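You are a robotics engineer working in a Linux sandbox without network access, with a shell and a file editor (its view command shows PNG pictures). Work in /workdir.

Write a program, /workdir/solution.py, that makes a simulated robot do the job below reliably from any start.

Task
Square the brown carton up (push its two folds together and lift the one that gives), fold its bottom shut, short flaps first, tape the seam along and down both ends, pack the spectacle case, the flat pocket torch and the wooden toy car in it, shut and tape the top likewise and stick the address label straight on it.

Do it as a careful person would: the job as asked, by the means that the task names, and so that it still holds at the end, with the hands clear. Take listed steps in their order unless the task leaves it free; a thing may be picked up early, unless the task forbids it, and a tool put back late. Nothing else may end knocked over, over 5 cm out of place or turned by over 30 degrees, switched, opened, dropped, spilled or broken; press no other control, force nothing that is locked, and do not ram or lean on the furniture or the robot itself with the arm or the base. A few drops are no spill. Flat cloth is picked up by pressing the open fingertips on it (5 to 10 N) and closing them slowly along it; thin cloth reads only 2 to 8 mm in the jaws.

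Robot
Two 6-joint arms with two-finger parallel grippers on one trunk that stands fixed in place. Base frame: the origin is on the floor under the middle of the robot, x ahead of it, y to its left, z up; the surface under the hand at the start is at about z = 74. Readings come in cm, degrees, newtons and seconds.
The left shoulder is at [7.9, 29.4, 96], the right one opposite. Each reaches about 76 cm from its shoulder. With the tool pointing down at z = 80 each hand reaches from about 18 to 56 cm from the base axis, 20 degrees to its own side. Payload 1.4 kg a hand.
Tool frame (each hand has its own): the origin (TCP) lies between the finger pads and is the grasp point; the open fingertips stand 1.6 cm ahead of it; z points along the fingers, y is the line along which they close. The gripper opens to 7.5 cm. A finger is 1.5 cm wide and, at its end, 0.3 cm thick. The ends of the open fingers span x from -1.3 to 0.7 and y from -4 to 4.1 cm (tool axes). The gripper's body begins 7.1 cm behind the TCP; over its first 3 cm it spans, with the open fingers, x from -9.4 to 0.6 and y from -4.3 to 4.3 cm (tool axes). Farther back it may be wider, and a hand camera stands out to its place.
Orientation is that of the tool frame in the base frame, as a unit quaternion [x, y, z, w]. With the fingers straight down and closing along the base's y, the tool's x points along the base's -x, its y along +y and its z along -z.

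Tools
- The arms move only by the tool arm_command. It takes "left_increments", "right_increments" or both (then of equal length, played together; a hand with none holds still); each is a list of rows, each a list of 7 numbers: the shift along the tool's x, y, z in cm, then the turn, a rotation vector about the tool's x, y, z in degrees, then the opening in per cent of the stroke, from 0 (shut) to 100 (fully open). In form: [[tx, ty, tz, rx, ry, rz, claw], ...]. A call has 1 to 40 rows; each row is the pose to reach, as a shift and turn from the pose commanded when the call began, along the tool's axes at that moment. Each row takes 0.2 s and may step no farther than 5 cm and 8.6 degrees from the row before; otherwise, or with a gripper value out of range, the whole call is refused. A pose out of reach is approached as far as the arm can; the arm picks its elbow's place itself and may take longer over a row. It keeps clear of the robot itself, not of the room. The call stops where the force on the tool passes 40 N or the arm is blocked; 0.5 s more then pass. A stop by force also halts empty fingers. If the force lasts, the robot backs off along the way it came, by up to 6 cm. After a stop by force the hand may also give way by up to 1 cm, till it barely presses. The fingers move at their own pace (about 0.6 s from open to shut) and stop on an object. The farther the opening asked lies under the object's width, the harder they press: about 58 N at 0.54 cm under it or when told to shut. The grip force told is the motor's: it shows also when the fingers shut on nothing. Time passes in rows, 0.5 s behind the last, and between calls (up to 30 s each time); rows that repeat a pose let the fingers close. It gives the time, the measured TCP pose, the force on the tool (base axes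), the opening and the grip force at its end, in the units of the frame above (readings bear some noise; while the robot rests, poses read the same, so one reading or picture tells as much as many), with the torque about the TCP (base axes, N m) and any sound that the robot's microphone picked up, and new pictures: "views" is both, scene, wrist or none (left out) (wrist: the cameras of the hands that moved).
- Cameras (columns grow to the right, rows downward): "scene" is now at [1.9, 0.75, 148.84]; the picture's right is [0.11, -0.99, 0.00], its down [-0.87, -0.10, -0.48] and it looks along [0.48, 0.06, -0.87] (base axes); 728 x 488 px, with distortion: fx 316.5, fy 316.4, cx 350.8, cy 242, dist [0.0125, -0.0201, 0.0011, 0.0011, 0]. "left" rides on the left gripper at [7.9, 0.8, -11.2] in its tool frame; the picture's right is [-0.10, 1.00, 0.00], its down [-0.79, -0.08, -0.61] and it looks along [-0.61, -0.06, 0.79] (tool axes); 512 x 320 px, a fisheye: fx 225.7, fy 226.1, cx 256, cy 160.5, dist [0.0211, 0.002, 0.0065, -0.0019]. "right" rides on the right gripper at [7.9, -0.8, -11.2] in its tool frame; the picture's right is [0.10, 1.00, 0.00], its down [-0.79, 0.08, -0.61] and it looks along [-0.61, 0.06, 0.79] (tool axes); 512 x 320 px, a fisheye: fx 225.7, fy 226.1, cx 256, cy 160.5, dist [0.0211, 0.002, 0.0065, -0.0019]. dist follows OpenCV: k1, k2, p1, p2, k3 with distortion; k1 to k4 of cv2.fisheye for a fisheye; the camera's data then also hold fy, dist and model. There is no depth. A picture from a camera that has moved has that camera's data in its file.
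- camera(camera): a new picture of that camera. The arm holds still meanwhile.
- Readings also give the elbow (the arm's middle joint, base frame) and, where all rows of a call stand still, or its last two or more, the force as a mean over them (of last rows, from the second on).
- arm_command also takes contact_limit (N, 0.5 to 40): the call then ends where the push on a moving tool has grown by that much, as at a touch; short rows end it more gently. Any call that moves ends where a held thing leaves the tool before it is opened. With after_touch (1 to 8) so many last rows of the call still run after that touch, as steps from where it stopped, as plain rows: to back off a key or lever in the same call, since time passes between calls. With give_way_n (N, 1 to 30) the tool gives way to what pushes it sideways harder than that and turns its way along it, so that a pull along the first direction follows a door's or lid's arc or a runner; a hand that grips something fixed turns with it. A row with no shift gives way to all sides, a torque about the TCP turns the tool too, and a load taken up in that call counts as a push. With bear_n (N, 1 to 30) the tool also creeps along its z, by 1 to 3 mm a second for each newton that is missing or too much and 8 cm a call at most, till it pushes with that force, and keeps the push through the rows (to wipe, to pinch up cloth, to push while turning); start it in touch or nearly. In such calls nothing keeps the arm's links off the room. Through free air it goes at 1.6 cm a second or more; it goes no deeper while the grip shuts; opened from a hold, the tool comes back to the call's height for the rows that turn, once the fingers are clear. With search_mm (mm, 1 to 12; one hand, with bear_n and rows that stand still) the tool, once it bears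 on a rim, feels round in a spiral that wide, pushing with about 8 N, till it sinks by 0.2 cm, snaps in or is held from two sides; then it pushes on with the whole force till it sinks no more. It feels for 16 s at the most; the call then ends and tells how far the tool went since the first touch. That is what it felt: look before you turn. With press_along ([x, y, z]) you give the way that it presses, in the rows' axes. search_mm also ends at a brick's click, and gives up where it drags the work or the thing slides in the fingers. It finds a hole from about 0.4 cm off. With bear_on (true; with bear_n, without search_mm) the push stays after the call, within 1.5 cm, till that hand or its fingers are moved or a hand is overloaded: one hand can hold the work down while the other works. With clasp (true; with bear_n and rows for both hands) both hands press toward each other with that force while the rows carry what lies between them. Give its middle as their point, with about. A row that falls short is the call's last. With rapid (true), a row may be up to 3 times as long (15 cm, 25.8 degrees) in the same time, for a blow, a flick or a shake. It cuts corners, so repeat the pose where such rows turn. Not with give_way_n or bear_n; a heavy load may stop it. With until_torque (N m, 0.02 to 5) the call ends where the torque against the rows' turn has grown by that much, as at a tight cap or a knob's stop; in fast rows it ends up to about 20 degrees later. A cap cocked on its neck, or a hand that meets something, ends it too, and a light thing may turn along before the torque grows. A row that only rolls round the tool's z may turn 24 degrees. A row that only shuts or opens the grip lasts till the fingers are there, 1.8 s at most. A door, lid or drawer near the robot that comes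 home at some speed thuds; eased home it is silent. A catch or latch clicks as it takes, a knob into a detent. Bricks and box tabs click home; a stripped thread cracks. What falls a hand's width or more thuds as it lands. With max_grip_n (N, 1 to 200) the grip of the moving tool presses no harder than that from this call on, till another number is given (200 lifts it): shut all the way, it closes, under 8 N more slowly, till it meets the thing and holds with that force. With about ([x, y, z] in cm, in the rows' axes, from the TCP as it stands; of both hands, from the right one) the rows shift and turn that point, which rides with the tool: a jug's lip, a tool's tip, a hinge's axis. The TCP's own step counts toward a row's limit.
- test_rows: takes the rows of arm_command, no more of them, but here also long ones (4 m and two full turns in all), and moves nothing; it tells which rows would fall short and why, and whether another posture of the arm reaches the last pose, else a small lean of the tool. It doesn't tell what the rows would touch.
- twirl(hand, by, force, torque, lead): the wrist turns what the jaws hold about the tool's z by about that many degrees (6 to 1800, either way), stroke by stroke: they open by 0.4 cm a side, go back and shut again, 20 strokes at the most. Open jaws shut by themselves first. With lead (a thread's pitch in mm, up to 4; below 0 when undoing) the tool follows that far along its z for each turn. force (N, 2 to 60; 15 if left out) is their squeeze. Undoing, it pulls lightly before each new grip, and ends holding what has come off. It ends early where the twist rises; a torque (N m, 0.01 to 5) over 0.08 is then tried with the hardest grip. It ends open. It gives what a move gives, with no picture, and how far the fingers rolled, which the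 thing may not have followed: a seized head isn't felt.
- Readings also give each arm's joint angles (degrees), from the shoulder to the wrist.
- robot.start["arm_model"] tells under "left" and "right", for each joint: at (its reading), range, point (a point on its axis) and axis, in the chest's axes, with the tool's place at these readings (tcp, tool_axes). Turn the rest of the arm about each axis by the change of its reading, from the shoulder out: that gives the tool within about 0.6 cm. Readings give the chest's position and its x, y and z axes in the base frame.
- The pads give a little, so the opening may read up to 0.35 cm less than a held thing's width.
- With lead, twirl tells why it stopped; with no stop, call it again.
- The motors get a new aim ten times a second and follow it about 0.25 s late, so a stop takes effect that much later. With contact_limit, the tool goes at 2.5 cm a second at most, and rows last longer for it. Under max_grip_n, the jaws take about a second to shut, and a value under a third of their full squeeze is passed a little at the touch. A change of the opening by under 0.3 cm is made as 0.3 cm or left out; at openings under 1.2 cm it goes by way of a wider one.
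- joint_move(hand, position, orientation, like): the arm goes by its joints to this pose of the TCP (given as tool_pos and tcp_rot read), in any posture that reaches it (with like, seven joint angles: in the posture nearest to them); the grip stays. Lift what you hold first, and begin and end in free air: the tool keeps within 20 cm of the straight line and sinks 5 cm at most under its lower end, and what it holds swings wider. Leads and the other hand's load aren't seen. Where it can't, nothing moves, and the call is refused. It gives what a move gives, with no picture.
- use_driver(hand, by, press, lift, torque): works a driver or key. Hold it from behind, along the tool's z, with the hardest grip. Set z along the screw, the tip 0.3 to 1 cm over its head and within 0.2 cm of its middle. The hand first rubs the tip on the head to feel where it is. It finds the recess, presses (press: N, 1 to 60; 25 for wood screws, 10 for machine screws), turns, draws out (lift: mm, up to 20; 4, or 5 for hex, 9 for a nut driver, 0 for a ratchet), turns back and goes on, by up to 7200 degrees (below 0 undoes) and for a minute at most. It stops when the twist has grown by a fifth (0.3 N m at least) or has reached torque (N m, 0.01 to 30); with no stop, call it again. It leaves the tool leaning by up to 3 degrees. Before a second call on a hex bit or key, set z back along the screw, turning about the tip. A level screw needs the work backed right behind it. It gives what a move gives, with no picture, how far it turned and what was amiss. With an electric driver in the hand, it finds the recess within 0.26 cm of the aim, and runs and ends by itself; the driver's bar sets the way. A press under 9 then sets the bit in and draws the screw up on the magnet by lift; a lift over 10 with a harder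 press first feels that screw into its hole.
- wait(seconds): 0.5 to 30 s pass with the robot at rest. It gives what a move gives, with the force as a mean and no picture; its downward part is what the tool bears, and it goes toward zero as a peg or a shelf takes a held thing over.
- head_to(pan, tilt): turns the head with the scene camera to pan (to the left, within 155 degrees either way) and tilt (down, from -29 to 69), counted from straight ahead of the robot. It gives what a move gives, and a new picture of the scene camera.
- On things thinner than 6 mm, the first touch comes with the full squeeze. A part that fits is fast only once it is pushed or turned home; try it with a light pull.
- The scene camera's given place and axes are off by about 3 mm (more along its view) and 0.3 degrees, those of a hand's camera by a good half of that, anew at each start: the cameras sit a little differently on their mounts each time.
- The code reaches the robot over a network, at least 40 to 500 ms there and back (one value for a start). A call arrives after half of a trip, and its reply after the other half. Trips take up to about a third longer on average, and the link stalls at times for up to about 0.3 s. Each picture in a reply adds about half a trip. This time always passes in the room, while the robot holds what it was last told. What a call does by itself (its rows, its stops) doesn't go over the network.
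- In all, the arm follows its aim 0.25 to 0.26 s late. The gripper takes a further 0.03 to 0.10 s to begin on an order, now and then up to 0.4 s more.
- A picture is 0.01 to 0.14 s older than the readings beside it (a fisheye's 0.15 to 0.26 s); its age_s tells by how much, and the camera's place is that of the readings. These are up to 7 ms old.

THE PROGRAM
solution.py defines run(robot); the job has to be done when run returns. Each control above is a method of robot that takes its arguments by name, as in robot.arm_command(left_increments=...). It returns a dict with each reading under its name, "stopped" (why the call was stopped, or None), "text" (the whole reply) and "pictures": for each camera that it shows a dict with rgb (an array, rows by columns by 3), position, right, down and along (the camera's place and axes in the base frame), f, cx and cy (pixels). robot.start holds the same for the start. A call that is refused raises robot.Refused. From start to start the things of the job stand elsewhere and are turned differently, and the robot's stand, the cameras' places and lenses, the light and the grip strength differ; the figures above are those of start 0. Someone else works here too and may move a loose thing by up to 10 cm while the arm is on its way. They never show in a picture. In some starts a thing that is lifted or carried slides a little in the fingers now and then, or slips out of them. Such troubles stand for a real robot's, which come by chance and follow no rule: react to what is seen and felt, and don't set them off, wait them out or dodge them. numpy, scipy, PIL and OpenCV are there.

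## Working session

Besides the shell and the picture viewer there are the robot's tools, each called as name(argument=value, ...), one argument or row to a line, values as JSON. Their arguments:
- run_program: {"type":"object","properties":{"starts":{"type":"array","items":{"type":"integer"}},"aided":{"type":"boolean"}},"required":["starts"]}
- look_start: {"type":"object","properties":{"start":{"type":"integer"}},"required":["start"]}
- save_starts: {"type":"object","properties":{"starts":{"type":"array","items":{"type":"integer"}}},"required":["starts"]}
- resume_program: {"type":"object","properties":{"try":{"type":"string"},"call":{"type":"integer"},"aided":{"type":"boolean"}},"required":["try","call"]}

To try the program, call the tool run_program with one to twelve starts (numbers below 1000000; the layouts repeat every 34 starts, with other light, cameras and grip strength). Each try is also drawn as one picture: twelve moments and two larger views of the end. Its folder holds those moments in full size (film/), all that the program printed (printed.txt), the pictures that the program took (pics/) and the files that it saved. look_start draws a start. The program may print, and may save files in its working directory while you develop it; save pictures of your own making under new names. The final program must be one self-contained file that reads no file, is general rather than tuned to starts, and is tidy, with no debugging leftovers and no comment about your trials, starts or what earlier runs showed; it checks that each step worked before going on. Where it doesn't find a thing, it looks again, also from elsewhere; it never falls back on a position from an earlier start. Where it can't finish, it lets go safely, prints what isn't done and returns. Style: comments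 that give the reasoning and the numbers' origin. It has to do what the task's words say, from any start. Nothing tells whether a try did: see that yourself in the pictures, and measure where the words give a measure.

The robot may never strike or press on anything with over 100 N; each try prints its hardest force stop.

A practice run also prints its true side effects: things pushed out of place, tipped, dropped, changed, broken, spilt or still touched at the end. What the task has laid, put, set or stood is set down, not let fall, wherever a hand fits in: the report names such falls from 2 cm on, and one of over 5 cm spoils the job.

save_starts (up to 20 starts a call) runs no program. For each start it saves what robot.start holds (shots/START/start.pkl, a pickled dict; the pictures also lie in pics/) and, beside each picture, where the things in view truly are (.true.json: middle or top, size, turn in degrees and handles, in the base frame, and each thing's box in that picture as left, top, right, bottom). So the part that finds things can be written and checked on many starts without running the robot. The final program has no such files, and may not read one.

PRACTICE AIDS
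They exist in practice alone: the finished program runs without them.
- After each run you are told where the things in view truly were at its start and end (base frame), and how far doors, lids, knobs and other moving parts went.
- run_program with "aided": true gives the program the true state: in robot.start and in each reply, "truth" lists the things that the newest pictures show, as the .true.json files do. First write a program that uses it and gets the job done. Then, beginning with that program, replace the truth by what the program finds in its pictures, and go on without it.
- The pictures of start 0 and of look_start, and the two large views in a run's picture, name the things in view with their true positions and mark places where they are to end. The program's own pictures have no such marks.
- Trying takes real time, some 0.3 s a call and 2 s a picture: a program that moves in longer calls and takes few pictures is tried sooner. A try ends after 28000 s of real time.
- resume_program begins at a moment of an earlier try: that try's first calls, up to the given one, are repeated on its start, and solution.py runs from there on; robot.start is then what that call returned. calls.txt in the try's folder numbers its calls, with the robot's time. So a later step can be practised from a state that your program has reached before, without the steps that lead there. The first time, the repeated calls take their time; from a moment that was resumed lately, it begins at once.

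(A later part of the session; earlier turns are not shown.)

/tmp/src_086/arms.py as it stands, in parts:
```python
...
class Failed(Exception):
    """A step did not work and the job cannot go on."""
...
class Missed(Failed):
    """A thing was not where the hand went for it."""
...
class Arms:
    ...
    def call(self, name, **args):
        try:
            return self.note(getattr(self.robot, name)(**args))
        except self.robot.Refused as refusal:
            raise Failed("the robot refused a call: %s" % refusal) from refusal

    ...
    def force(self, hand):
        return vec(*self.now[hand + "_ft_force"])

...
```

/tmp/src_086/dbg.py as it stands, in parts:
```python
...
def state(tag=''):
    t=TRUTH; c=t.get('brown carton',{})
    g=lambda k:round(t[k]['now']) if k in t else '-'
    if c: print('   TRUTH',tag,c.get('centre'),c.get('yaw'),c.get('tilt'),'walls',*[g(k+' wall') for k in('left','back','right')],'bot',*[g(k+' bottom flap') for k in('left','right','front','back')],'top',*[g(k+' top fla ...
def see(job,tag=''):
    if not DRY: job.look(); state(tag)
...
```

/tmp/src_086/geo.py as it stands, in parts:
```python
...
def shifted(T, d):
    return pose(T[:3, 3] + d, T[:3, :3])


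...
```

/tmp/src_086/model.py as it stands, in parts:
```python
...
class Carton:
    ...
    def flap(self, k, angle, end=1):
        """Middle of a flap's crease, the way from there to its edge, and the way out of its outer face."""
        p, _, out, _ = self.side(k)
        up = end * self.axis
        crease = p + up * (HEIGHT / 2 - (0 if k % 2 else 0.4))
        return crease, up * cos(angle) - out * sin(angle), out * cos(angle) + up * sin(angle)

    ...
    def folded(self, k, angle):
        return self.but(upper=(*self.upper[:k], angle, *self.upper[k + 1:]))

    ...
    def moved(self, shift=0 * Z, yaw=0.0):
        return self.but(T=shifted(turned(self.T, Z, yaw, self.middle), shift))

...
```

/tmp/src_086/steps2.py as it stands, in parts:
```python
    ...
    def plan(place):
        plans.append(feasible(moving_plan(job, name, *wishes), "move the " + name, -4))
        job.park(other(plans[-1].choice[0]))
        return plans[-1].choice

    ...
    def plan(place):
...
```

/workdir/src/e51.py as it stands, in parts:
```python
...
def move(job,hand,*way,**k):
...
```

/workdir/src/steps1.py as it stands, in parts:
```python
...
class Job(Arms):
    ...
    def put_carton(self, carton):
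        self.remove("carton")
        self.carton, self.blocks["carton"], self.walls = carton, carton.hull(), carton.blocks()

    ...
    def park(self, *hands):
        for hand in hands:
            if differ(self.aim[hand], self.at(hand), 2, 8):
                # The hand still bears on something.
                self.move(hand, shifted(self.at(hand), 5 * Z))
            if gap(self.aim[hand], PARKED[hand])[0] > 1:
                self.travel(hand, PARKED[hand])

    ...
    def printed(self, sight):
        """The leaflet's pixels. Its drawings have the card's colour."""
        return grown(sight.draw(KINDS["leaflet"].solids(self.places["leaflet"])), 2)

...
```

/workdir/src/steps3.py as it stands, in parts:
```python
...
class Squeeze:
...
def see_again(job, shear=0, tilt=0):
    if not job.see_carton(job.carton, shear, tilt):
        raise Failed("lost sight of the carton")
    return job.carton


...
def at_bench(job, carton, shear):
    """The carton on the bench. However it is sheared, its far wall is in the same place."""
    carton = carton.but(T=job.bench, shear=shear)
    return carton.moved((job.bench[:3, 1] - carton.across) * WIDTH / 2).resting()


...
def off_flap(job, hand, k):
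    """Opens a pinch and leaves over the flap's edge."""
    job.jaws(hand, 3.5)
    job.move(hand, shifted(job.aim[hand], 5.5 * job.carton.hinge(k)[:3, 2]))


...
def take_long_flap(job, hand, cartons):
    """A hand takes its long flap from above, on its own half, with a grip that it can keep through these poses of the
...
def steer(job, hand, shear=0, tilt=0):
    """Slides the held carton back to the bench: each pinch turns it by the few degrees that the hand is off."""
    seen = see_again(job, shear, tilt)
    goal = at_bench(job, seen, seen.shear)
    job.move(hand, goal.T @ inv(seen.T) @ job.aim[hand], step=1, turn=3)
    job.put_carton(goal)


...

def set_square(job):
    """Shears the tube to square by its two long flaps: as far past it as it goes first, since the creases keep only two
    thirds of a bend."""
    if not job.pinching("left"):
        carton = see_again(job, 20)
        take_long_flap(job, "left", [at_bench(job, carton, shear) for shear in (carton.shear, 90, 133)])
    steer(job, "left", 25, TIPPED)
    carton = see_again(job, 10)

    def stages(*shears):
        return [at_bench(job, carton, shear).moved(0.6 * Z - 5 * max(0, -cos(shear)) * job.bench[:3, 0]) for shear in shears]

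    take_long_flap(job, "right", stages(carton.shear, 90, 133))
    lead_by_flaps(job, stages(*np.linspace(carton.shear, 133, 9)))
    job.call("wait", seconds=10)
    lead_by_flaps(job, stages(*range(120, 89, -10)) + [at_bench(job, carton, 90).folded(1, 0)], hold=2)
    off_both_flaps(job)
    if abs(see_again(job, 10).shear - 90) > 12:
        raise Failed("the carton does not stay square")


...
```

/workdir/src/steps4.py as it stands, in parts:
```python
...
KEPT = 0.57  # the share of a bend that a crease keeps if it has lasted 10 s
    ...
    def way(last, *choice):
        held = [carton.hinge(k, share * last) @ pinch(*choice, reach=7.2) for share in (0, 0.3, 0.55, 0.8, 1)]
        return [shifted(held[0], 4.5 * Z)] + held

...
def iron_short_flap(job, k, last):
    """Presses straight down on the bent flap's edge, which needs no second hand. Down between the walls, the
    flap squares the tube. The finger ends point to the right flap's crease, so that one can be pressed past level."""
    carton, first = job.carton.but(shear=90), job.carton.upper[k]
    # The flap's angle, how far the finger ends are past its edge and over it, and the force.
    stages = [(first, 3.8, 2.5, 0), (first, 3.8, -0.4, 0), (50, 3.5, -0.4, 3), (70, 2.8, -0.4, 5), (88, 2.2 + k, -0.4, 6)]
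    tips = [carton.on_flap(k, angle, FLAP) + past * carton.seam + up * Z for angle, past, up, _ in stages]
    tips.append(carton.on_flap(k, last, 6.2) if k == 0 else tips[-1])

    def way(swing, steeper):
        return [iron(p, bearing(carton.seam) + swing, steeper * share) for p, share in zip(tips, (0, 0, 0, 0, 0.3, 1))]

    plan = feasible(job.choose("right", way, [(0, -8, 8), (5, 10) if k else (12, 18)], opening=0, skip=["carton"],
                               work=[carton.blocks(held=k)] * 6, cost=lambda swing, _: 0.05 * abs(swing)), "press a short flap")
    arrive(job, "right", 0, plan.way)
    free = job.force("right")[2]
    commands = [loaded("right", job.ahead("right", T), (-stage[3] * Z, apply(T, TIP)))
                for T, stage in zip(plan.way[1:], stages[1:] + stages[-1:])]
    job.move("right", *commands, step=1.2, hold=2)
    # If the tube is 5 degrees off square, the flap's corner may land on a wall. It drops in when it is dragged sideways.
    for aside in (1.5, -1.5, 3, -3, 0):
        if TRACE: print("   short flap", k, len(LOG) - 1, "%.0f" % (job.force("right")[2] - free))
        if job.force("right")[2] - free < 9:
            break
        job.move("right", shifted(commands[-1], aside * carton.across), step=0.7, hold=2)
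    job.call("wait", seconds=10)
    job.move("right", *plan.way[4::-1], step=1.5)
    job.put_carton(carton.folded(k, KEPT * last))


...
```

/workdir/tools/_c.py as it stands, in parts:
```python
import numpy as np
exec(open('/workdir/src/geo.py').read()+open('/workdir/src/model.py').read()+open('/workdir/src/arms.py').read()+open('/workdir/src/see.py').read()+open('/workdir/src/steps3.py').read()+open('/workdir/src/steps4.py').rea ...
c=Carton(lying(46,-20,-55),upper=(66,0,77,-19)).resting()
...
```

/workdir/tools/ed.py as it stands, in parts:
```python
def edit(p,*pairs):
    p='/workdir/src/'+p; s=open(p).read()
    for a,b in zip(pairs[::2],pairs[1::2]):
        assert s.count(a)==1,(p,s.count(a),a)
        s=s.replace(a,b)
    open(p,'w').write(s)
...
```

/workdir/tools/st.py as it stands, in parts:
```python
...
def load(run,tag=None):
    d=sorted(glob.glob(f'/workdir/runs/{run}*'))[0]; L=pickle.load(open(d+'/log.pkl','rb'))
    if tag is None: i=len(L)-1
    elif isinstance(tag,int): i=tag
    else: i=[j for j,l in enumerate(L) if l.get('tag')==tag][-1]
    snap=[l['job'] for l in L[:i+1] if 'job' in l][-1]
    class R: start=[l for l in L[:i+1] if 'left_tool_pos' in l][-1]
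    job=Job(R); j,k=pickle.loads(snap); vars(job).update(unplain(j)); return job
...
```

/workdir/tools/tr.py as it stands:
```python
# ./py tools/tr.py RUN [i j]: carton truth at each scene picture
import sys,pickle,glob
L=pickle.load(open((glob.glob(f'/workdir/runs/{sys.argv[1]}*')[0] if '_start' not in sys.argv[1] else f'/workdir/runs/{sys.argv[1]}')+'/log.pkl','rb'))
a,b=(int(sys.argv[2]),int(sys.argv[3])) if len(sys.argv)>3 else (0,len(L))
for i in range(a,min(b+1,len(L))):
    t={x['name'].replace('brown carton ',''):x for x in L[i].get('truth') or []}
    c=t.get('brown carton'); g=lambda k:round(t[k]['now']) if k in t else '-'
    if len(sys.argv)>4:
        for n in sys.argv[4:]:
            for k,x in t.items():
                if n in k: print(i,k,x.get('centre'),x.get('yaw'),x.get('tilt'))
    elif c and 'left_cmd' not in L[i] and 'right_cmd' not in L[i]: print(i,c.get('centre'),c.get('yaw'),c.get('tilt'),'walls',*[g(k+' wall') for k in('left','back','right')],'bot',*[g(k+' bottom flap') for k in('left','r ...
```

```bash
cd /workdir; sed -n 395,603p src/steps3.py
```

```text
    def way(bend, along, slant, reach):
        grip = pinch(along, slant, -1, reach)
        held = [c.hinge(1, -bend * max(0.35, 1 - i / 3)) @ grip for i, c in enumerate(cartons)]
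        level = pose((start.hinge(1, 0) @ grip)[:3, 3], held[0][:3, :3])
        # The tilted jaws have the lower finger farther out, and that is the one that must not miss the flap.
        return [shifted(level, (10.8 - reach) * start.axis), shifted(level, -2.5 * sin(bend) * start.axis), held[0]] + held

    beside = [Block(start.hinge(2) @ pose(FLAP / 2 * Z), (WIDTH, CARD + 2, FLAP + 2))]
    work = [start.blocks() + beside] * 2 + [start.blocks(held=1) + beside] * 2 + [c.blocks(held=1) for c in cartons[1:]]
    return job.choose("left", way, [range(5, 36, 10), range(1, 8), range(-75, -29, 5), (6.2, 7)], work=work,
                      opening=[OPEN, OPEN, 4] + [1] * len(cartons), skip=["carton", *skip], enough=2.0,
                      cost=lambda bend, along, slant, reach: 0.02 * (bend if start.lower else 25 - min(bend, 25))
                      + 0.08 * max(0, bend - 25) + 0.03 * along + reach - 6.2)


@again_if_missed
def stand_up(job):
    """Takes the lying carton by its upper long flap and stands it on the bench. The left hand keeps hold."""
    if job.carton.axis[2] > 0.5:
        return
    cartons = carton_way(job, job.carton)
    plan = feasible(stand_plan(job, cartons), "stand the carton up")
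    grasp_flap(job, "left", OPEN, plan.way[:3], 6 * (job.carton.lower is not None))
    try:
        job.move("left", *plan.way[4:], step=1.5, turn=4, hold=1)
    except Stopped:
        # It has come to lie or to stand somewhere on its way.
        job.blocks["carton"] += cartons[-1].hull()
        job.jaws("left", 3.5)
        job.back_off("left")
        job.park(*HANDS)
        guesses = cartons[0], cartons[-1], cartons[-1].moved(yaw=-25), cartons[0].moved(yaw=25)
        if not job.carton.soft:
            see_which(job, *guesses)
        elif not any(job.see_carton(guess, 15) for guess in guesses):
            raise Failed("lost sight of the carton")
        raise Missed("the carton slips out of the fingers")
    # If the pinch is nearer to the flap's edge than meant, the hand now bears on the carton.
    job.move("left", shifted(job.aim["left"], max(0, (job.at("left") - job.aim["left"])[2, 3]) * Z))
    job.put_carton(cartons[-1].folded(1, -0.35 * plan.choice[0]))


LONG_FLAP = {"left": 1, "right": 3}  # the far one and the near one
TIPPED = 4  # a crease is stiffer than the carton is heavy, so one pinch holds it about so many degrees off upright
SPREAD = -38  # a long flap that is bent out so far springs back to about -17 degrees


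def off_flap(job, hand, k):
    """Opens a pinch and leaves over the flap's edge."""
    job.jaws(hand, 3.5)
    job.move(hand, shifted(job.aim[hand], 5.5 * job.carton.hinge(k)[:3, 2]))


@again_if_missed
def take_long_flap(job, hand, cartons):
    """A hand takes its long flap from above, on its own half, with a grip that it can keep through these poses of the
    carton. If the other hand holds its flap, it is taken to go along."""
    k, mate, cartons = LONG_FLAP[hand], other(hand), [job.carton] * 2 + cartons
    mates = job.pinching(mate) and job.shapes(mate, holding(job, mate, cartons))

    def way(*choice):
        held = [c.hinge(k) @ pinch(*choice) for c in cartons]
        return [shifted(held[0], 5 * Z)] + held[1:]

    plan = feasible(job.choose(hand, way, [(4, 6, 8), range(-75, 46, 15), (1, -1)], skip=["carton"], mates=mates,
                               opening=[OPEN] * 2 + [2] * (len(cartons) - 2), work=[c.blocks() for c in cartons],
                               cost=lambda along, slant, flip: 0.1 * (8 - along) + 0.01 * abs(slant + 15)), "take a long flap")
    grasp_flap(job, hand, OPEN, plan.way[:2])


def holding(job, hand, cartons, k=None):
    """The poses of a hand that keeps its pinch on a long flap through these poses of the carton."""
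    k = k or LONG_FLAP[hand]
    return [carton.hinge(k) @ inv(job.carton.hinge(k)) @ job.aim[hand] for carton in cartons]


def take_both_flaps(job, cartons):
    """The left hand keeps the pinch that it has, if that will do."""
    if job.pinching("left") and job.rate("left", holding(job, "left", cartons), 1, ["carton"]) < 0:
        take_long_flap(job, "right", cartons[:0])
        off_flap(job, "left", 1)
    for hand in HANDS:
        if not job.pinching(hand):
            take_long_flap(job, hand, cartons)


def lead_by_flaps(job, cartons, **options):
    job.glide(**{hand: holding(job, hand, cartons) for hand in HANDS}, step=1, **options)
    job.put_carton(cartons[-1])


def off_both_flaps(job):
    for hand, k in LONG_FLAP.items():
        off_flap(job, hand, k)
    job.park("left")


def steer(job, hand, shear=0, tilt=0):
    """Slides the held carton back to the bench: each pinch turns it by the few degrees that the hand is off."""
    seen = see_again(job, shear, tilt)
    goal = at_bench(job, seen, seen.shear)
    job.move(hand, goal.T @ inv(seen.T) @ job.aim[hand], step=1, turn=3)
    job.put_carton(goal)


def on_wall(carton, out, point, pitch, inward, roll):
    """The closed finger ends at that point of the wall that faces out. With inward at 90 degrees they would be square to it."""
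    along = np.abs(cross(Z, out))
    R = frame(cos(inward) * (cos(pitch) * along - sin(pitch) * Z) - sin(inward) * out, x=-out) @ rot(Z, roll)
    return carton.T @ tip_at(point + out * (vec(LENGTH, WIDTH, 0) / 2 + 0.9), R)


def squeezing(hand, T, push):
    return loaded(hand, T, (push, apply(T, TIP)))


def choose_clasp(job, way, rolls, cost, **rating):
    return job.choose_both(way, [range(0, 91, 15), (25, 30, 35, 45, 55, 65, 75), rolls], cost=cost, opening=0, enough=2.0, **rating)


def carry_clasped(job, ways, force):
    """Takes the carton between the finger ends along ways that begin and end clear of it. Tells whether it was still there.

    A stiff hand's push changes by all its size within the error of its place, so the squeeze is put right by its reading.
    """
    def inward(hand, i):
        return unit(apply(ways[other(hand)][i], TIP) - apply(ways[hand][i], TIP))

    def command(hand, i, push, nearer):
        return shifted(squeezing(hand, ways[hand][i], push * inward(hand, i)), nearer * inward(hand, i))

    def squeeze(*stages, hold=0):
        job.glide(**{h: [command(h, *stage) for stage in stages] for h in HANDS}, step=0.7, hold=hold)
        return -np.mean([job.force(h) @ inward(h, 1) for h in HANDS])

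    for hand in HANDS:
        job.opening[hand] = 0
        job.travel(hand, ways[hand][0])
    if not still_there(job):
        return False
    give = np.mean([inward(h, 1) @ (apply(command(h, 1, force, 0), TIP) - apply(ways[h][1], TIP)) for h in HANDS]) / force
    free, nearer, last = squeeze((1, 0, -1.3), hold=2), 0.0, len(ways["left"]) - 2
    for _ in range(5):
        lacking = force + free - squeeze((1, force, nearer), hold=2)
        if TRACE: print("   clasp %.1f lacking %.1f nearer %.1f give %.2f" % (free, lacking, nearer, give))
        if lacking < force / 4:
            break
        nearer += np.clip(give * lacking, 0.25, 0.7)
    squeeze(*[(i, force, nearer) for i in range(2, last + 1)], (last, 0, 0))
    job.glide(**{hand: ways[hand][-1:] for hand in HANDS}, step=1.2)
    return True


def slide_plan(job, aim):
    """The hands take the carton by its ends, or by its long walls where it heads too far forward for that."""
    levels = [c.but(T=pose(c.middle, frame(Z, x=c.seam))) for c in (job.carton, aim)]

    def way(right, hand, *slope):
        out = OUTWARD[hand] * right
        T, there = [on_wall(level, out, 0 * Z, *slope) for level in levels]
        there = tip_at(apply(there, TIP), T[:3, :3])
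        before, after = [3 * level.T[:3, :3] @ out for level in levels]
        return [shifted(T, before), T, there, shifted(there, after + 2 * Z)]

    best = Plan(-99.0, None, None)
    for right in (X, -Y) if aim.axis[2] > 0.5 else (X,):
        if best.score < 0:
            plan = choose_clasp(job, partial(way, right), (0, 90, -90, 180), lambda pitch, inward, roll: 0.01 * (75 - inward),
                                work=[job.carton.blocks()] * 2 + [aim.blocks()] * 2, skip=["carton"])
            best = max(best, plan, key=lambda entry: entry.score)
    return best


def slide_to(job, place, shift, turn):
    """Slides the carton between two finger ends, unless it is within so many centimetres and degrees of the place.

    Where the hands cannot go all the way, a part of it brings the carton to where they can. It lines up with where the
    finger ends truly are, so a further try aims off by as much as the last one missed.
    """
    goal = aim = job.carton.but(T=place).resting()
    for _ in range(5):
        if not differ(job.carton.T, goal.T, shift, turn):
            return
        for share in (1, 0.6, 0.3):
            plan = slide_plan(job, aim.but(T=blend(job.carton.T, aim.T, share)))
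            if plan.score > -1.5:
                break
        else:
            return
        if carry_clasped(job, plan.way, 9):
            job.put_carton(goal.but(T=blend(job.carton.T, goal.T, share)))
            missed = wrap(bearing(job.carton.seam) - bearing(see_again(job).seam))
            aim = aim.moved(yaw=np.clip(missed, -8, 8) * (share == 1))


def to_bench(job, shift, turn):
    """A clasp would shear the soft tube, so that is led by a flap."""
    if not job.carton.soft:
        slide_to(job, job.bench, shift, turn)
    elif abs(job.carton.shear - 90) > 12:
        set_square(job)
    elif differ(job.carton.T, at_bench(job, job.carton, 90).T, shift + 1, turn + 3):
        take_long_flap(job, "left", [at_bench(job, job.carton, job.carton.shear)])
        steer(job, "left")
        off_flap(job, "left", 1)
        job.park("left")
        see_again(job, 8)
```

```bash
cd /workdir; cat > /tmp/q1.py <<'E'
import glob,re
for d in sorted(glob.glob('/workdir/runs/08[1-6]*_start*')):
    try: L=open(d+'/printed.txt').read().split('\n')
    except: continue
    out=[]
    for tag in ('== set_square','== bend_short_flap','== iron_short_flap'):
        idx=[i for i,l in enumerate(L) if l.startswith(tag)]
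        if not idx: continue
        i=idx[0]
        rng=range(i,0,-1) if tag=='== set_square' else range(i,len(L))
        for j in rng:
            m=re.match(r'\s+seen \[.*?\] (-?\d+) (\d+) moved.*true shear \[(.*?)\]',L[j])
            if m: out.append('%s/%s'%(m.group(2),m.group(3))); break
    print(d.split('/')[-1],out)
E
python3 /tmp/q1.py; ./py tools/tr.py 086_start190 195 240
```

```text
081_start39 []
081_start43 []
081_start46 []
081_start55 ['93/90.7', '91/89.1', '90/88.5']
081_start56 ['94/92.3', '94/92.1', '90/89.8']
081_start57 ['88/88.2', '87/86.7', '90/87.5']
081_start58 ['95/93.5', '95/92.6', '90/90.6']
081_start59 ['93/92.8', '92/91.5', '90/90.4']
081_start60 ['91/91.8', '88/89.1', '90/88.6']
081_start61 ['92/91.4', '89/88.2', '90/88.2']
081_start62 ['89/87.9', '87/86.0', '90/87.6']
081_start63 ['90/89.3', '90/89.4', '90/88.9']
082_start64 ['92/90.6', '87/86.4', '90/87.6']
082_start65 ['91/90.4', '88/87.1', '90/87.6']
082_start66 ['89/89.1', '89/88.4', '90/87.6']
082_start67 ['95/94.2', '92/91.2', '90/90.5']
082_start68 ['95/93.5', '91/88.6', '90/88.5']
082_start70 ['92/91.6', '92/90.7', '90/87.6']
082_start71 ['91/90.6', '88/86.7', '90/87.6']
082_start74 ['91/90.4', '87/86.9', '90/87.6']
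082_start75 ['91/91.0', '91/90.1', '90/87.6']
082_start77 ['89/86.5', '85/83.3', '90/87.6']
082_start80 ['93/91.5', '90/88.2', '90/87.6']
082_start90 ['90/89.1', '87/85.5', '90/87.6']
083_start100 ['92/90.0', '91/89.9', '90/89.0']
083_start102 ['93/92.5', '87/86.7', '90/87.6']
083_start104 ['93/92.2', '91/89.9', '90/88.6']
083_start105 ['88/87.5', '85/84.4', '90/87.6']
083_start108 ['91/89.4', '88/86.2', '90/87.6']
083_start110 []
083_start111 ['92/90.4', '74/73.1', '90/87.6']
083_start113 ['95/94.5', '92/90.2', '90/88.9']
083_start114 ['91/88.8', '89/87.0', '90/87.6']
083_start115 ['95/94.1', '92/90.9', '90/90.5']
083_start116 ['91/91.0', '89/88.8', '90/88.7']
083_start124 ['91/90.0', '87/85.8', '90/87.6']
084_start137 ['90/89.6', '89/89.4', '90/87.6']
084_start140 ['92/91.7', '89/89.1', '90/88.1']
084_start144 ['92/90.7', '92/89.7', '90/89.2']
084_start145 []
084_start146 ['90/90.0', '88/87.5', '90/87.6']
084_start148 []
084_start150 ['91/90.0', '90/88.3', '90/88.4']
084_start151 ['93/91.7', '88/87.8', '90/87.6']
084_start152 ['88/87.6', '86/85.1', '90/87.6']
084_start153 ['92/92.2', '87/87.4', '90/87.9']
084_start154 ['92/91.3', '90/89.6', '90/87.5']
084_start168 ['90/89.8', '89/88.1', '90/87.6']
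085_start150 []
086_start140 ['92/92.4', '89/89.0', '90/87.9']
086_start144 ['89/88.3', '86/85.9', '90/87.6']
086_start145 []
086_start148 []
086_start150 ['90/89.0', '88/87.5', '90/87.6']
086_start152 ['90/89.6', '86/85.8', '90/87.6']
086_start168 ['90/89.7', '90/89.1', '90/88.0']
086_start188 ['90/89.2', '90/87.7', '90/87.5']
086_start189 ['89/87.9', '88/86.8', '90/87.6']
086_start190 ['91/88.1', '88/84.7', '90/86.0']
086_start194 ['93/92.5', '92/91.7', '90/89.4']
086_start199 ['91/89.7', '90/89.4', '90/88.3']
196 [35.7, -17.3, 87.2] -55.0 90 walls 51 129 51 bot 0 0 1 -7 top -1 1 - 0 
200 [44.9, -30.6, 88.1] -54.0 93 walls 128 52 128 bot 0 0 0 -3 top - 1 1 0 
207 [37.8, -27.1, 87.1] -55.0 90 walls 88 92 88 bot 0 0 1 -3 top - 1 1 0 set_square
210 [37.8, -27.1, 87.1] -55.0 90 walls 88 92 88 bot 0 0 1 -3 top - 1 1 0 
214 [38.6, -28.6, 87.4] -49.0 91 walls 87 93 87 bot 0 55 1 -3 top - 1 1 2 
218 [37.8, -29.3, 87.1] -47.0 90 walls 85 95 85 bot 0 30 1 -3 top - 1 1 0 
221 [37.8, -29.3, 87.1] -47.0 90 walls 85 95 85 bot 0 30 1 -3 top - 1 1 0 
223 [37.3, -29.1, 87.1] -48.0 90 walls 87 93 87 bot 0 77 1 -5 top - 1 1 0 
225 [37.0, -28.8, 87.1] -48.0 90 walls 86 94 86 bot 0 45 1 -5 top - 1 1 0 
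228 [37.0, -28.8, 87.1] -48.0 90 walls 86 94 86 bot 0 45 1 -5 top -1 - 1 0 
232 [39.9, -29.3, 87.2] -43.0 88 walls 83 97 83 bot 49 45 -4 -5 top -1 - 1 0 
236 [39.8, -29.2, 87.1] -41.0 90 walls 83 97 83 bot 27 45 -1 -5 top -1 - 0 0 
239 [39.8, -29.2, 87.1] -41.0 90 walls 83 97 83 bot 27 45 -1 -5 top -1 - 0 0 
```

```bash
cd /workdir; cat > /tmp/e.py <<'E'
exec(open('/workdir/tools/ed.py').read())
edit('steps4.py','''    # If the tube is 5 degrees off square, the flap's corner may land on a wall. It drops in when it is dragged sideways.
    for aside in (1.5, -1.5, 3, -3, 0):
        if TRACE: print("   short flap", k, len(LOG) - 1, "%.0f" % (job.force("right")[2] - free))
        if job.force("right")[2] - free < 9:
            break
        job.move("right", shifted(commands[-1], aside * carton.across), step=0.7, hold=2)
    job.call("wait", seconds=10)
    job.move("right", *plan.way[4::-1], step=1.5)
    job.put_carton(carton.folded(k, KEPT * last))
''','''    # The crease alone bears up to 8 N. A flap whose corner is caught on a long flap bears twice as much.
    caught = k == 0 and carton.soft and job.force("right")[2] - free > 11
    if TRACE: print("   short flap", k, len(LOG) - 1, "%.0f" % (job.force("right")[2] - free))
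    job.call("wait", seconds=0.5 if caught else 10)
    job.move("right", *plan.way[4::-1], step=1.5)
    if caught:
        job.park("right")
        set_square(job, 102)
        raise Failed("a short flap is caught on its way down")
    job.put_carton(carton.folded(k, KEPT * last))
''')
edit('steps3.py','''def set_square(job):''','''def set_square(job, past=133):''',
'''for shear in (carton.shear, 90, 133)])''','''for shear in (carton.shear, 90, past)])''',
'''stages(carton.shear, 90, 133))''','''stages(carton.shear, 90, past))''',
'''np.linspace(carton.shear, 133, 9)''','''np.linspace(carton.shear, past, 9)''',
'''stages(*range(120, 89, -10))''','''stages(*np.linspace(past, 90, 5)[1:])''')
E
python3 /tmp/e.py; cat > src/e52.py <<'E'
TRACE=1
def main(job):
    KEEP['plans']=True
    for _ in range(3):
        try:
            iron_short_flap(job,0,115); see_again(job); state(); break
        except Failed as e:
            print(e); see(job)
E
./build e52 086_start190 218
```

```text
resume try 086_start190 call 218 (logidx 218)
```

resume_program(
  try="086_start190",
  call=218,
  aided=true,
)

```text
start 190: the program ran to its end; ended at 500 s after 48 calls; force stops 0; side effects: none; picture: runs/091_start190/film.png
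truly, at the start (base frame, cm): brown carton middle [47.2, -10.7, 74.2], turned -68.0 degrees; spectacle case middle [44.3, 32.7, 75.7], turned 171.0 degrees; brown carton inside top [43.0, -12.4, 82.3], turned -68.0 degrees; flat pocket torch middle [54.4, 11.1, 75.5], turned 143.0 degrees; wooden toy car middle [40.5, 12.3, 75.9], turned 93.0 degrees; address label middle [67.2, 21.6, 81.5], turned -82.0 degrees; brown carton left bottom flap middle [37.9, -11.2, 74.8], turned to 0.0 degrees (shut 90.0, open 0.0); brown carton front bottom flap middle [38.7, -14.2, 74.2], turned to 0.0 degrees (shut 90.0, open 0.0); brown carton left wall middle [46.0, -7.9, 74.8], turned to 2.0 degrees (shut 90.0, open 0.0); brown carton back bottom flap middle [44.8, -29.0, 75.1], turned to 0.0 degrees (shut 90.0, open 0.0); label feeder middle [69.8, 22.0, 77.7], turned -82.0 degrees; brown carton left top flap middle [54.1, -4.6, 74.8], turned to 0.0 degrees (shut 90.0, open 0.0); brown carton front top flap middle [55.6, -7.2, 74.2], turned to 0.0 degrees (shut 90.0, open 0.0); brown carton back wall middle [53.3, -25.5, 75.1], turned to 178.0 degrees (shut 90.0, open 0.0); brown carton back top flap middle [61.7, -22.0, 75.1], turned to 0.0 degrees (shut 90.0, open 0.0)
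truly, at the end (base frame, cm): brown carton middle [38.5, -27.0, 87.1], turned -55.0 degrees; spectacle case middle [44.3, 32.7, 75.7], turned 171.0 degrees; flat pocket torch middle [54.4, 11.1, 75.5], turned 143.0 degrees; wooden toy car middle [40.5, 12.3, 75.9], turned 93.0 degrees; address label middle [67.2, 21.6, 81.5], turned -82.0 degrees; brown carton right bottom flap middle [49.6, -28.3, 91.6], turned to 93.0 degrees (shut 90.0, open 0.0); brown carton back bottom flap middle [52.5, -17.9, 96.3], turned to -5.2 degrees (shut 90.0, open 0.0); brown carton right wall middle [51.8, -31.7, 87.1], turned to 87.6 degrees (shut 90.0, open 0.0); brown carton front bottom flap middle [38.5, -26.9, 96.3], turned to 1.4 degrees (shut 90.0, open 0.0); brown carton back wall middle [52.2, -18.1, 87.1], turned to 92.4 degrees (shut 90.0, open 0.0); brown carton left bottom flap middle [39.0, -13.4, 95.9], turned to 0.2 degrees (shut 90.0, open 0.0); carton leaflet middle [81.8, -17.3, 87.3], turned -100.0 degrees; blue tape gun middle [49.0, -61.4, 76.9], turned 22.0 degrees
truly, parts that move: brown carton left bottom flap turns from 90 (shut) to 0 (open) degrees: 0 at the start, 0 to 0.2 on the way, 0.2 at the end; brown carton front bottom flap turns from 90 (shut) to 0 (open) degrees: 0 at the start, -2.6 to 2.8 on the way, 1.4 at the end; brown carton left wall turns from 90 (shut) to 0 (open) degrees: 2 at the start, 2 to 96.2 on the way, 87.6 at the end; brown carton back bottom flap turns from 90 (shut) to 0 (open) degrees: 0 at the start, -5.3 to 2 on the way, -5.2 at the end; brown carton left top flap turns from 90 (shut) to 0 (open) degrees: 0 at the start, -1.3 to 0 on the way, -1.3 at the end; brown carton front top flap turns from 90 (shut) to 0 (open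) degrees: 0 at the start, 0 to 1.3 on the way, 0.5 at the end; brown carton back wall turns from 90 (shut) to 0 (open) degrees: 178 at the start, 83.8 to 178 on the way, 92.4 at the end; brown carton back top flap turns from 90 (shut) to 0 (open) degrees: 0 at the start, 0 to 1 on the way, 1 at the end
```

```bash
cd /workdir; grep -v "^ *$" runs/091_start190/printed.txt | cut -c1-200; ./py tools/tr.py 091_start190
```

```text
  plan 2.4 press a short flap (-8, 12) r q5=-104@0=2.8
   seen [ 45.4 -24.9  87. ] -48 91 moved [-0.3 -1.8] err [ 1.7 -1.2 -0. ] -1 true shear [84.7] tilt 90
  plan -0.1 press a short flap (-8, 12) r q5=-116@0=0.3
   seen [ 45.4 -24.9  87. ] -47 91 moved [-0.  0.] err [ 1.7 -1.2 -0. ] 0 true shear [84.7] tilt 90
   short flap 0 7 17
   seen [ 44.1 -23.8  87. ] -48 88 moved [-1.3  1.1] err [ 0.7 -0.2 -0. ] -1 true shear [] tilt 90
  plan 1.2 take a long flap (4, -60, -1) l work4/ball19@3=2.1
   seen [ 44.2 -23.7  87. ] -49 88 moved [0.1 0. ] err [ 0.8 -0.1 -0. ] -2 true shear [86.9] tilt 90
   seen [ 44.2 -23.1  87.1] -49 87 moved [0.  0.6] err [ 0.8 -0.3 -0. ] -1 true shear [86.0] tilt 90
   seen [ 45.6 -22.6  87. ] -57 87 moved [-0.1 -0. ] err [ 0.9 -0.4 -0. ] -1 true shear [85.9] tilt 90
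  plan 1.6 take a long flap (8, 30, 1) r work10/ball18@4=2.1
   seen [ 45.7 -22.6  87. ] -57 87 moved [ 0.1 -0. ] err [ 0.9 -0.4 -0. ] -1 true shear [85.7] tilt 90
   seen [ 46.1 -23.   87. ] -55 85 moved [ 0.1 -0. ] err [ 0.9 -0.3 -0. ] 0 true shear [84.5] tilt 90
   TRUTH  [38.2, -26.8, 87.1] -55.0 90 walls 84 96 84 bot 0 41 1 -2 top - 1 0 1
== set_square #37 t466 cpu5
a short flap is caught on its way down
   TRUTH  [38.2, -26.8, 87.1] -55.0 90 walls 84 96 84 bot 0 41 1 -2 top - 1 0 1
  plan 2.2 press a short flap (-8, 12) r q5=-104@0=2.6
   seen [ 46.1 -23.   87. ] -56 85 moved [-0.   0.1] err [ 0.8 -0.2 -0. ] -1 true shear [84.5] tilt 90
   short flap 0 43 8
   TRUTH  [38.5, -27.0, 87.1] -55.0 90 walls 88 92 88 bot 0 93 1 -5 top - 1 0 1
== iron_short_flap #46 t496 cpu5
   seen [ 46.3 -23.   87. ] -56 90 moved [0.2 0. ] err [ 1.1 -0.6 -0. ] -1 true shear [87.6] tilt 90
   TRUTH  [38.5, -27.0, 87.1] -55.0 90 walls 88 92 88 bot 0 93 1 -5 top - 1 0 1
0 [37.8, -29.3, 87.1] -47.0 90 walls 85 95 85 bot 0 30 1 -3 top - 1 1 0 
3 [37.8, -29.3, 87.1] -47.0 90 walls 85 95 85 bot 0 30 1 -3 top - 1 1 0 
6 [37.8, -29.3, 87.1] -47.0 90 walls 85 95 85 bot 0 30 1 -3 top - 1 1 0 
8 [37.3, -29.0, 87.1] -48.0 90 walls 87 93 87 bot 0 78 1 -5 top - 1 1 0 
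11 [37.1, -28.8, 87.1] -47.0 90 walls - - - bot - - 1 - top - - 1 - 
14 [37.1, -28.8, 87.1] -47.0 90 walls 87 93 87 bot 0 42 1 -5 top -1 1 1 0 
20 [37.0, -27.8, 87.2] -48.0 90 walls 86 94 86 bot 0 42 1 -1 top -1 1 - 0 
22 [37.7, -26.4, 87.1] -56.0 90 walls 86 94 86 bot 0 42 1 -1 top -1 1 - 0 
25 [37.8, -26.4, 87.1] -56.0 90 walls 86 94 86 bot 0 42 1 -1 top -1 1 - 0 
29 [39.5, -28.2, 88.1] -54.0 93 walls 96 84 96 bot 0 41 -3 2 top - 1 0 1 
36 [38.2, -26.8, 87.1] -55.0 90 walls 84 96 84 bot 0 41 1 -2 top - 1 0 1 
37 [38.2, -26.8, 87.1] -55.0 90 walls 84 96 84 bot 0 41 1 -2 top - 1 0 1 set_square
38 [38.2, -26.8, 87.1] -55.0 90 walls 84 96 84 bot 0 41 1 -2 top - 1 0 1 
39 [38.2, -26.8, 87.1] -55.0 90 walls 84 96 84 bot 0 41 1 -2 top - 1 0 1 
42 [38.2, -26.8, 87.1] -55.0 90 walls 84 96 84 bot 0 41 1 -2 top - 1 0 1 
44 [38.0, -26.1, 87.1] -56.0 90 walls 88 92 88 bot 0 133 1 -5 top - 1 0 1 
46 [38.5, -27.0, 87.1] -55.0 90 walls 88 92 88 bot 0 93 1 -5 top - 1 0 1 iron_short_flap
47 [38.5, -27.0, 87.1] -55.0 90 walls 88 92 88 bot 0 93 1 -5 top - 1 0 1 
48 [38.5, -27.0, 87.1] -55.0 90 walls 88 92 88 bot 0 93 1 -5 top -1 1 0 1 
```

```bash
cd /workdir; cat > /tmp/e.py <<'E'
exec(open('/workdir/tools/ed.py').read())
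edit('steps3.py','''def set_square(job, past=133):''','''def set_square(job):''',
'''for shear in (carton.shear, 90, past)])''','''for shear in (carton.shear, 90, 133)])''',
'''stages(carton.shear, 90, past))''','''stages(carton.shear, 90, 133))''',
'''np.linspace(carton.shear, past, 9)''','''np.linspace(carton.shear, 133, 9)''',
'''stages(*np.linspace(past, 90, 5)[1:])''','''stages(*range(120, 89, -10))''',
'''def to_bench(job, shift, turn):
    """A clasp would shear the soft tube, so that is led by a flap."""
''','''def lead_to_bench(job):
    take_long_flap(job, "left", [at_bench(job, job.carton, job.carton.shear)])
    steer(job, "left")
    off_flap(job, "left", 1)
    job.park("left")
    see_again(job, 8)


def to_bench(job, shift, turn):
    """A clasp would shear the soft tube, so that is led by a flap."""
''',
'''        take_long_flap(job, "left", [at_bench(job, job.carton, job.carton.shear)])
        steer(job, "left")
        off_flap(job, "left", 1)
        job.park("left")
        see_again(job, 8)
''','''        lead_to_bench(job)
''')
edit('steps4.py','''    # The crease alone bears up to 8 N. A flap whose corner is caught on a long flap bears twice as much.
''','''    # The crease alone bears up to 8 N. If the flap or the hand is caught on a long flap, it is twice as much.
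''','''        job.park("right")
        set_square(job, 102)
        raise Failed("a short flap is caught on its way down")''','''        job.park("right")
        see_again(job, 8)
        lead_to_bench(job)
        raise Missed("a short flap is caught on its way down")''')
E
python3 /tmp/e.py; grep -n "def again_if_missed" -A22 src/*.py; grep -n "class Failed" -A22 src/arms.py; grep -n "def soft" -B2 -A6 src/model.py; ./py tools/lg.py 086_start190 262 290; ./py tools/tr.py 086_start190 240 300
```

```text
src/steps3.py:302:def again_if_missed(step):
src/steps3.py-303-    """Repeats a step if the carton turns out to be elsewhere before the hand has done anything to it."""
src/steps3.py-304-    def repeated(job, *args):
src/steps3.py-305-        for _ in range(4):
src/steps3.py-306-            try:
src/steps3.py-307-                return step(job, *args)
src/steps3.py-308-            except Missed:
src/steps3.py-309-                pass
src/steps3.py-310-        return step(job, *args)
src/steps3.py-311-    return repeated
src/steps3.py-312-
src/steps3.py-313-
src/steps3.py-314-def arrive(job, hand, opening, way, shear=0):
src/steps3.py-315-    """Brings a hand to the beginning of a way. The last centimetres are in line with it, as far as there is room, for the
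src/steps3.py-316-    fingers' wide sides hang lower than their ends."""
src/steps3.py-317-    job.opening[hand] = opening
src/steps3.py-318-    back = unit(way[0][:3, 3] - way[1][:3, 3])
src/steps3.py-319-    rate = partial(job.rate, hand, opening=opening, skip=["carton"], work=[job.walls], mates=[job.body(other(hand))])
src/steps3.py-320-    leads = [shifted(way[0], by * back) for by in (6, 4.5, 3, 1.5, 0)]
src/steps3.py-321-    job.travel(hand, next(T for T in leads if rate([T]) >= min(1.5, rate(leads[-1:]))))
src/steps3.py-322-    job.move(hand, way[0], step=2)
src/steps3.py-323-    if not still_there(job, shear):
src/steps3.py-324-        raise Missed("the carton does not stay in place")
4:class Failed(Exception):
5-    """A step did not work and the job cannot go on."""
6-
7-
8-class Stopped(Failed):
9-    """A move ended early, for the hand met something."""
10-
11-
12-class Slipped(Stopped):
13-    """A move ended early, for the hand lost what it held."""
14-
15-
16-class Missed(Failed):
17-    """A thing was not where the hand went for it."""
18-
19-
20-def differ(A, B, shift, turn):
21-    """Whether two poses are more than so many centimetres or degrees apart."""
22-    return max(np.divide(gap(A, B), (shift, turn))) > 1
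23-
24-
25-def other(hand):
26-    return HANDS[hand == "left"]
263 t516 r tip [ 45.7 -27.4 103. ] lag [-0.2 -0.1 -0. ] az -49 p 54 y [-0.8 -0.7 -0. ] F [ 0. -0.  0.] w 0.0 
264 t519 r tip [ 47.8 -28.6  96.3] lag [1.5 0.  5.6] az -48 p 50 y [-0.7 -0.7  0. ] F [-1. -0.  2.] w 0.0 
265 t520 l tip [ 49.4 -12.2  98.5] lag [0.8 0.6 0.1] az -53 p -0 y [ 0.8  0.6 -0. ] F [0. 0. 1.] w 1.97 
266 t522 l tip [46.6 -7.5 99.7] lag [ 0.4  0.3 -0.3] az -50 p 0 y [ 0.8  0.6 -0.1] F [ 1. -1. -1.] w 1.97 
267 t523 l tip [ 43.3  -3.2 101.1] lag [ 0.3  0.  -0.2] az -48 p 1 y [ 0.7  0.7 -0.1] F [ 2. -1. -0.] w 1.97 
268 t529 l tip [  6.8  53.  102. ] lag [-2.6 -1.4 -0.4] az 95 p 81 y [-1.   0.1  0. ] F [-0. -1. -1.] w 1.97 
269 t530 l tip [  9.2  54.1 102.3] lag [-0.2 -0.2 -0.1] az 85 p 80 y [-1.   0.1  0. ] F [-1. -2. -2.] w 1.97 
270 t532 r tip [ 45.2 -25.8 101. ] lag [-0.1  0.1 -0.6] az -47 p 52 y [-0.7 -0.7 -0. ] F [-0. -1. -0.] w 0.0 
271 t540 r tip [  9.4 -54.6 101.8] lag [-0.  -0.2 -0.6] az -87 p 81 y [ 1.   0.2 -0. ] F [-0. -1. -0.] w 0.0 
274 t544 r tip [ 46.3 -35.7 106.5] lag [-0.2 -0.  -0.7] az -1 p 68 y [0.7 0.6 0.3] F [-3.  1. -2.] w 7.46 
275 t545 r tip [ 46.2 -35.5 100.5] lag [-0.3  0.1 -0.7] az -1 p 69 y [0.7 0.6 0.3] F [ 3. -1.  0.] w 7.46 
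277 t546 r tip [ 46.5 -35.6  96.2] lag [-0.3  0.2 -0.7] az -3 p 67 y [0.7 0.6 0.3] F [ 2. -1.  1.] w 7.46 
278 t548 r tip [ 46.5 -35.6  96.2] lag [-0.2  0.2 -0.7] az -3 p 67 y [0.7 0.6 0.3] F [-1.  1.  0.] w 0.25 
280 t550 r tip [ 42.  -34.3  96.4] lag [-0.2  0.1 -0.6] az -11 p 67 y [0.8 0.5 0.3] F [ 3. -1.  2.] w 0.25 
281 t556 l tip [ 48.5 -12.8 109.3] lag [-0.3 -0.4  0.1] az -57 p 0 y [ 0.8  0.5 -0. ] F [-0.  0.  1.] w 5.46 
282 t558 l tip [ 48.6 -12.9 103.3] lag [-0.2 -0.5  0.1] az -57 p 0 y [ 0.8  0.5 -0. ] F [-0. -0.  1.] w 5.46 
284 t559 l tip [ 48.7 -12.2  98.6] lag [-0.3 -0.4 -0.1] az -57 p 0 y [ 0.8  0.5 -0. ] F [-2.  1.  1.] w 5.46 
285 t561 l tip [ 48.5 -12.3  98.6] lag [-0.5 -0.5 -0. ] az -58 p 0 y [ 0.8  0.5 -0. ] F [-0.  2.  3.] w 0.27 
286 t564 r tip [ 40.8 -35.1  95.9] lag [-0.   0.1 -0.2] az 8 p 49 y [0.7 0.4 0.6] F [ 1. -2.  3.] w 0.25 
287 t566 r tip [ 42.1 -34.4  96.4] lag [-0.1  0.  -0.5] az -12 p 67 y [0.8 0.5 0.3] F [-1. -1.  0.] w 0.25 
288 t567 r tip [ 42.1 -34.3  96.4] lag [-0.1  0.1 -0.5] az -12 p 67 y [0.8 0.5 0.3] F [-2.  1. -1.] w 3.46 
289 t568 r tip [ 40.8 -35.3 101.4] lag [ 0.  -0.1 -0.8] az -12 p 67 y [0.8 0.5 0.3] F [-0.  0. -1.] w 3.46 spread_near_flap
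241 [38.6, -28.8, 87.1] -47.0 90 walls 88 92 88 bot 89 45 -2 -5 top - 1 0 2 
243 [38.3, -28.3, 87.1] -46.0 90 walls 87 93 87 bot 51 45 -2 -5 top -1 - 0 2 
246 [38.3, -28.3, 87.1] -46.0 90 walls 87 93 87 bot 51 45 -2 -5 top - 1 0 2 
249 [38.2, -28.6, 87.2] -44.0 90 walls 89 91 89 bot 51 45 2 -5 top - 1 0 1 
253 [38.2, -27.0, 87.4] -56.0 91 walls 89 91 89 bot 51 45 2 -5 top - 1 0 1 
260 [38.6, -26.8, 87.1] -57.0 90 walls 90 90 90 bot 51 45 -15 -2 top -1 - -1 1 
262 [38.6, -26.8, 87.2] -57.0 90 walls 90 90 90 bot 51 45 -15 -2 top -1 - -1 1 
272 [41.5, -28.3, 87.1] -52.0 90 walls - - - bot - - -15 - top - - - - 
273 [41.5, -28.3, 87.1] -52.0 90 walls - - - bot - - -15 - top - - - - slide_to
276 [41.5, -28.3, 87.1] -52.0 90 walls 94 86 94 bot 51 45 -15 -5 top - 1 0 1 
279 [41.5, -28.2, 87.2] -50.0 90 walls 85 95 85 bot 51 45 -15 -5 top - 1 0 1 
283 [38.0, -26.3, 87.2] -58.0 90 walls 82 98 82 bot 51 45 -15 -5 top -1 1 0 - 
290 [38.2, -26.4, 87.2] -58.0 90 walls 84 96 84 bot 51 45 -15 -3 top -1 - -1 1 
292 [38.3, -26.3, 87.2] -57.0 90 walls 86 94 86 bot 51 44 -15 -2 top -1 - 0 1 
```

```bash
cd /workdir; cat > /tmp/q2.py <<'E'
import glob,pickle,numpy as np
rows=[]
for d in sorted(glob.glob('/workdir/runs/08[1-6]*_start*')):
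    try: L=pickle.load(open(d+'/log.pkl','rb'))
    except: continue
    for i,l in enumerate(L):
        if l.get('tag')=='hold_short_flaps':
            j=next((j for j in range(i+1,min(i+4,len(L))) if 'left_cmd' in L[j]),None)
            if j is None: continue
            r=next(k for k in range(i,0,-1) if 'right_cmd' in L[k])
            rows.append((d.split('/')[-1],j,L[j]['left_grip_width'],L[j-1]['left_grip_width'],round(np.linalg.norm(L[j]['left_ft_force']),1),round(np.linalg.norm(np.array(L[j]['left_tool_pos'])-L[j]['left_cmd'][:3,3]),1),round(L[r]['right_tool_pos'][2],1),L[r]['right_ft_force'][2]))
rows.sort(key=lambda r:-r[2])
print(len(rows))
for r in rows[:12]: print(r)
rows.sort(key=lambda r:-r[4]); print()
for r in rows[:8]: print(r)
rows.sort(key=lambda r:-r[6]); print()
for r in rows[:8]: print(r)
print(np.median([r[6] for r in rows]))
E
./py /tmp/q2.py
```

```text
Traceback (most recent call last):
  File "/tmp/q2.py", line 11, in <module>
    rows.append((d.split('/')[-1],j,L[j]['left_grip_width'],L[j-1]['left_grip_width'],round(np.linalg.norm(L[j]['left_ft_force']),1),round(np.linalg.norm(np.array(L[j]['left_tool_pos'])-L[j]['left_cmd'][:3,3]),1),round(L[r]['right_tool_pos'][2],1),L[r]['right_ft_force'][2]))
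                                                            ~~~~~~^^^^^^^^^^^^^^^^^^^
KeyError: 'left_grip_width'
```

```bash
cd /workdir; sed -i "s/L\[j-1\]\['left_grip_width'\],//; s/r\[4\]/r[3]/; s/r\[6\]/r[5]/g" /tmp/q2.py; ./py /tmp/q2.py
```

```text
89
('086_start190', 379, 0.9, np.float64(12.2), np.float64(1.0), 93.2, 14.5)
('081_start61', 485, 0.38, np.float64(11.0), np.float64(0.9), 85.8, 8.4)
('083_start108', 497, 0.29, np.float64(7.4), np.float64(0.7), 85.5, 5.9)
('086_start152', 536, 0.29, np.float64(6.4), np.float64(1.0), 85.3, 4.8)
('082_start65', 138, 0.28, np.float64(1.8), np.float64(0.5), 93.0, 4.9)
('082_start71', 144, 0.28, np.float64(2.1), np.float64(0.4), 93.1, 5.4)
('083_start104', 187, 0.28, np.float64(2.9), np.float64(1.0), 93.2, 10.4)
('083_start116', 174, 0.28, np.float64(1.8), np.float64(0.7), 93.2, 7.1)
('086_start189', 143, 0.28, np.float64(2.4), np.float64(0.3), 93.0, 5.5)
('081_start59', 196, 0.27, np.float64(3.2), np.float64(0.4), 93.0, 3.9)
('081_start61', 142, 0.27, np.float64(2.4), np.float64(0.2), 93.0, 5.8)
('081_start62', 144, 0.27, np.float64(1.2), np.float64(0.9), 93.5, 9.8)

('086_start190', 379, 0.9, np.float64(12.2), np.float64(1.0), 93.2, 14.5)
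('081_start61', 485, 0.38, np.float64(11.0), np.float64(0.9), 85.8, 8.4)
('083_start108', 497, 0.29, np.float64(7.4), np.float64(0.7), 85.5, 5.9)
('083_start124', 618, 0.25, np.float64(7.1), np.float64(1.5), 85.4, 4.7)
('082_start64', 143, 0.26, np.float64(6.9), np.float64(0.6), 93.3, 6.3)
('086_start144', 192, 0.27, np.float64(6.7), np.float64(1.7), 93.0, 8.2)
('081_start55', 474, 0.26, np.float64(6.7), np.float64(0.8), 85.5, 7.3)
('081_start60', 491, 0.25, np.float64(6.7), np.float64(0.4), 85.4, 4.7)

('083_start114', 299, 0.27, np.float64(3.2), np.float64(0.9), 93.5, 8.2)
('081_start62', 144, 0.27, np.float64(1.2), np.float64(0.9), 93.5, 9.8)
('082_start68', 146, 0.27, np.float64(3.7), np.float64(0.6), 93.4, 10.4)
('082_start80', 271, 0.27, np.float64(1.7), np.float64(1.0), 93.4, 8.9)
('082_start64', 143, 0.26, np.float64(6.9), np.float64(0.6), 93.3, 6.3)
('083_start124', 200, 0.25, np.float64(3.8), np.float64(0.9), 93.3, 5.5)
('083_start102', 155, 0.27, np.float64(2.2), np.float64(0.3), 93.3, 8.2)
('086_start199', 161, 0.27, np.float64(2.2), np.float64(0.2), 93.3, 6.9)
92.9
```

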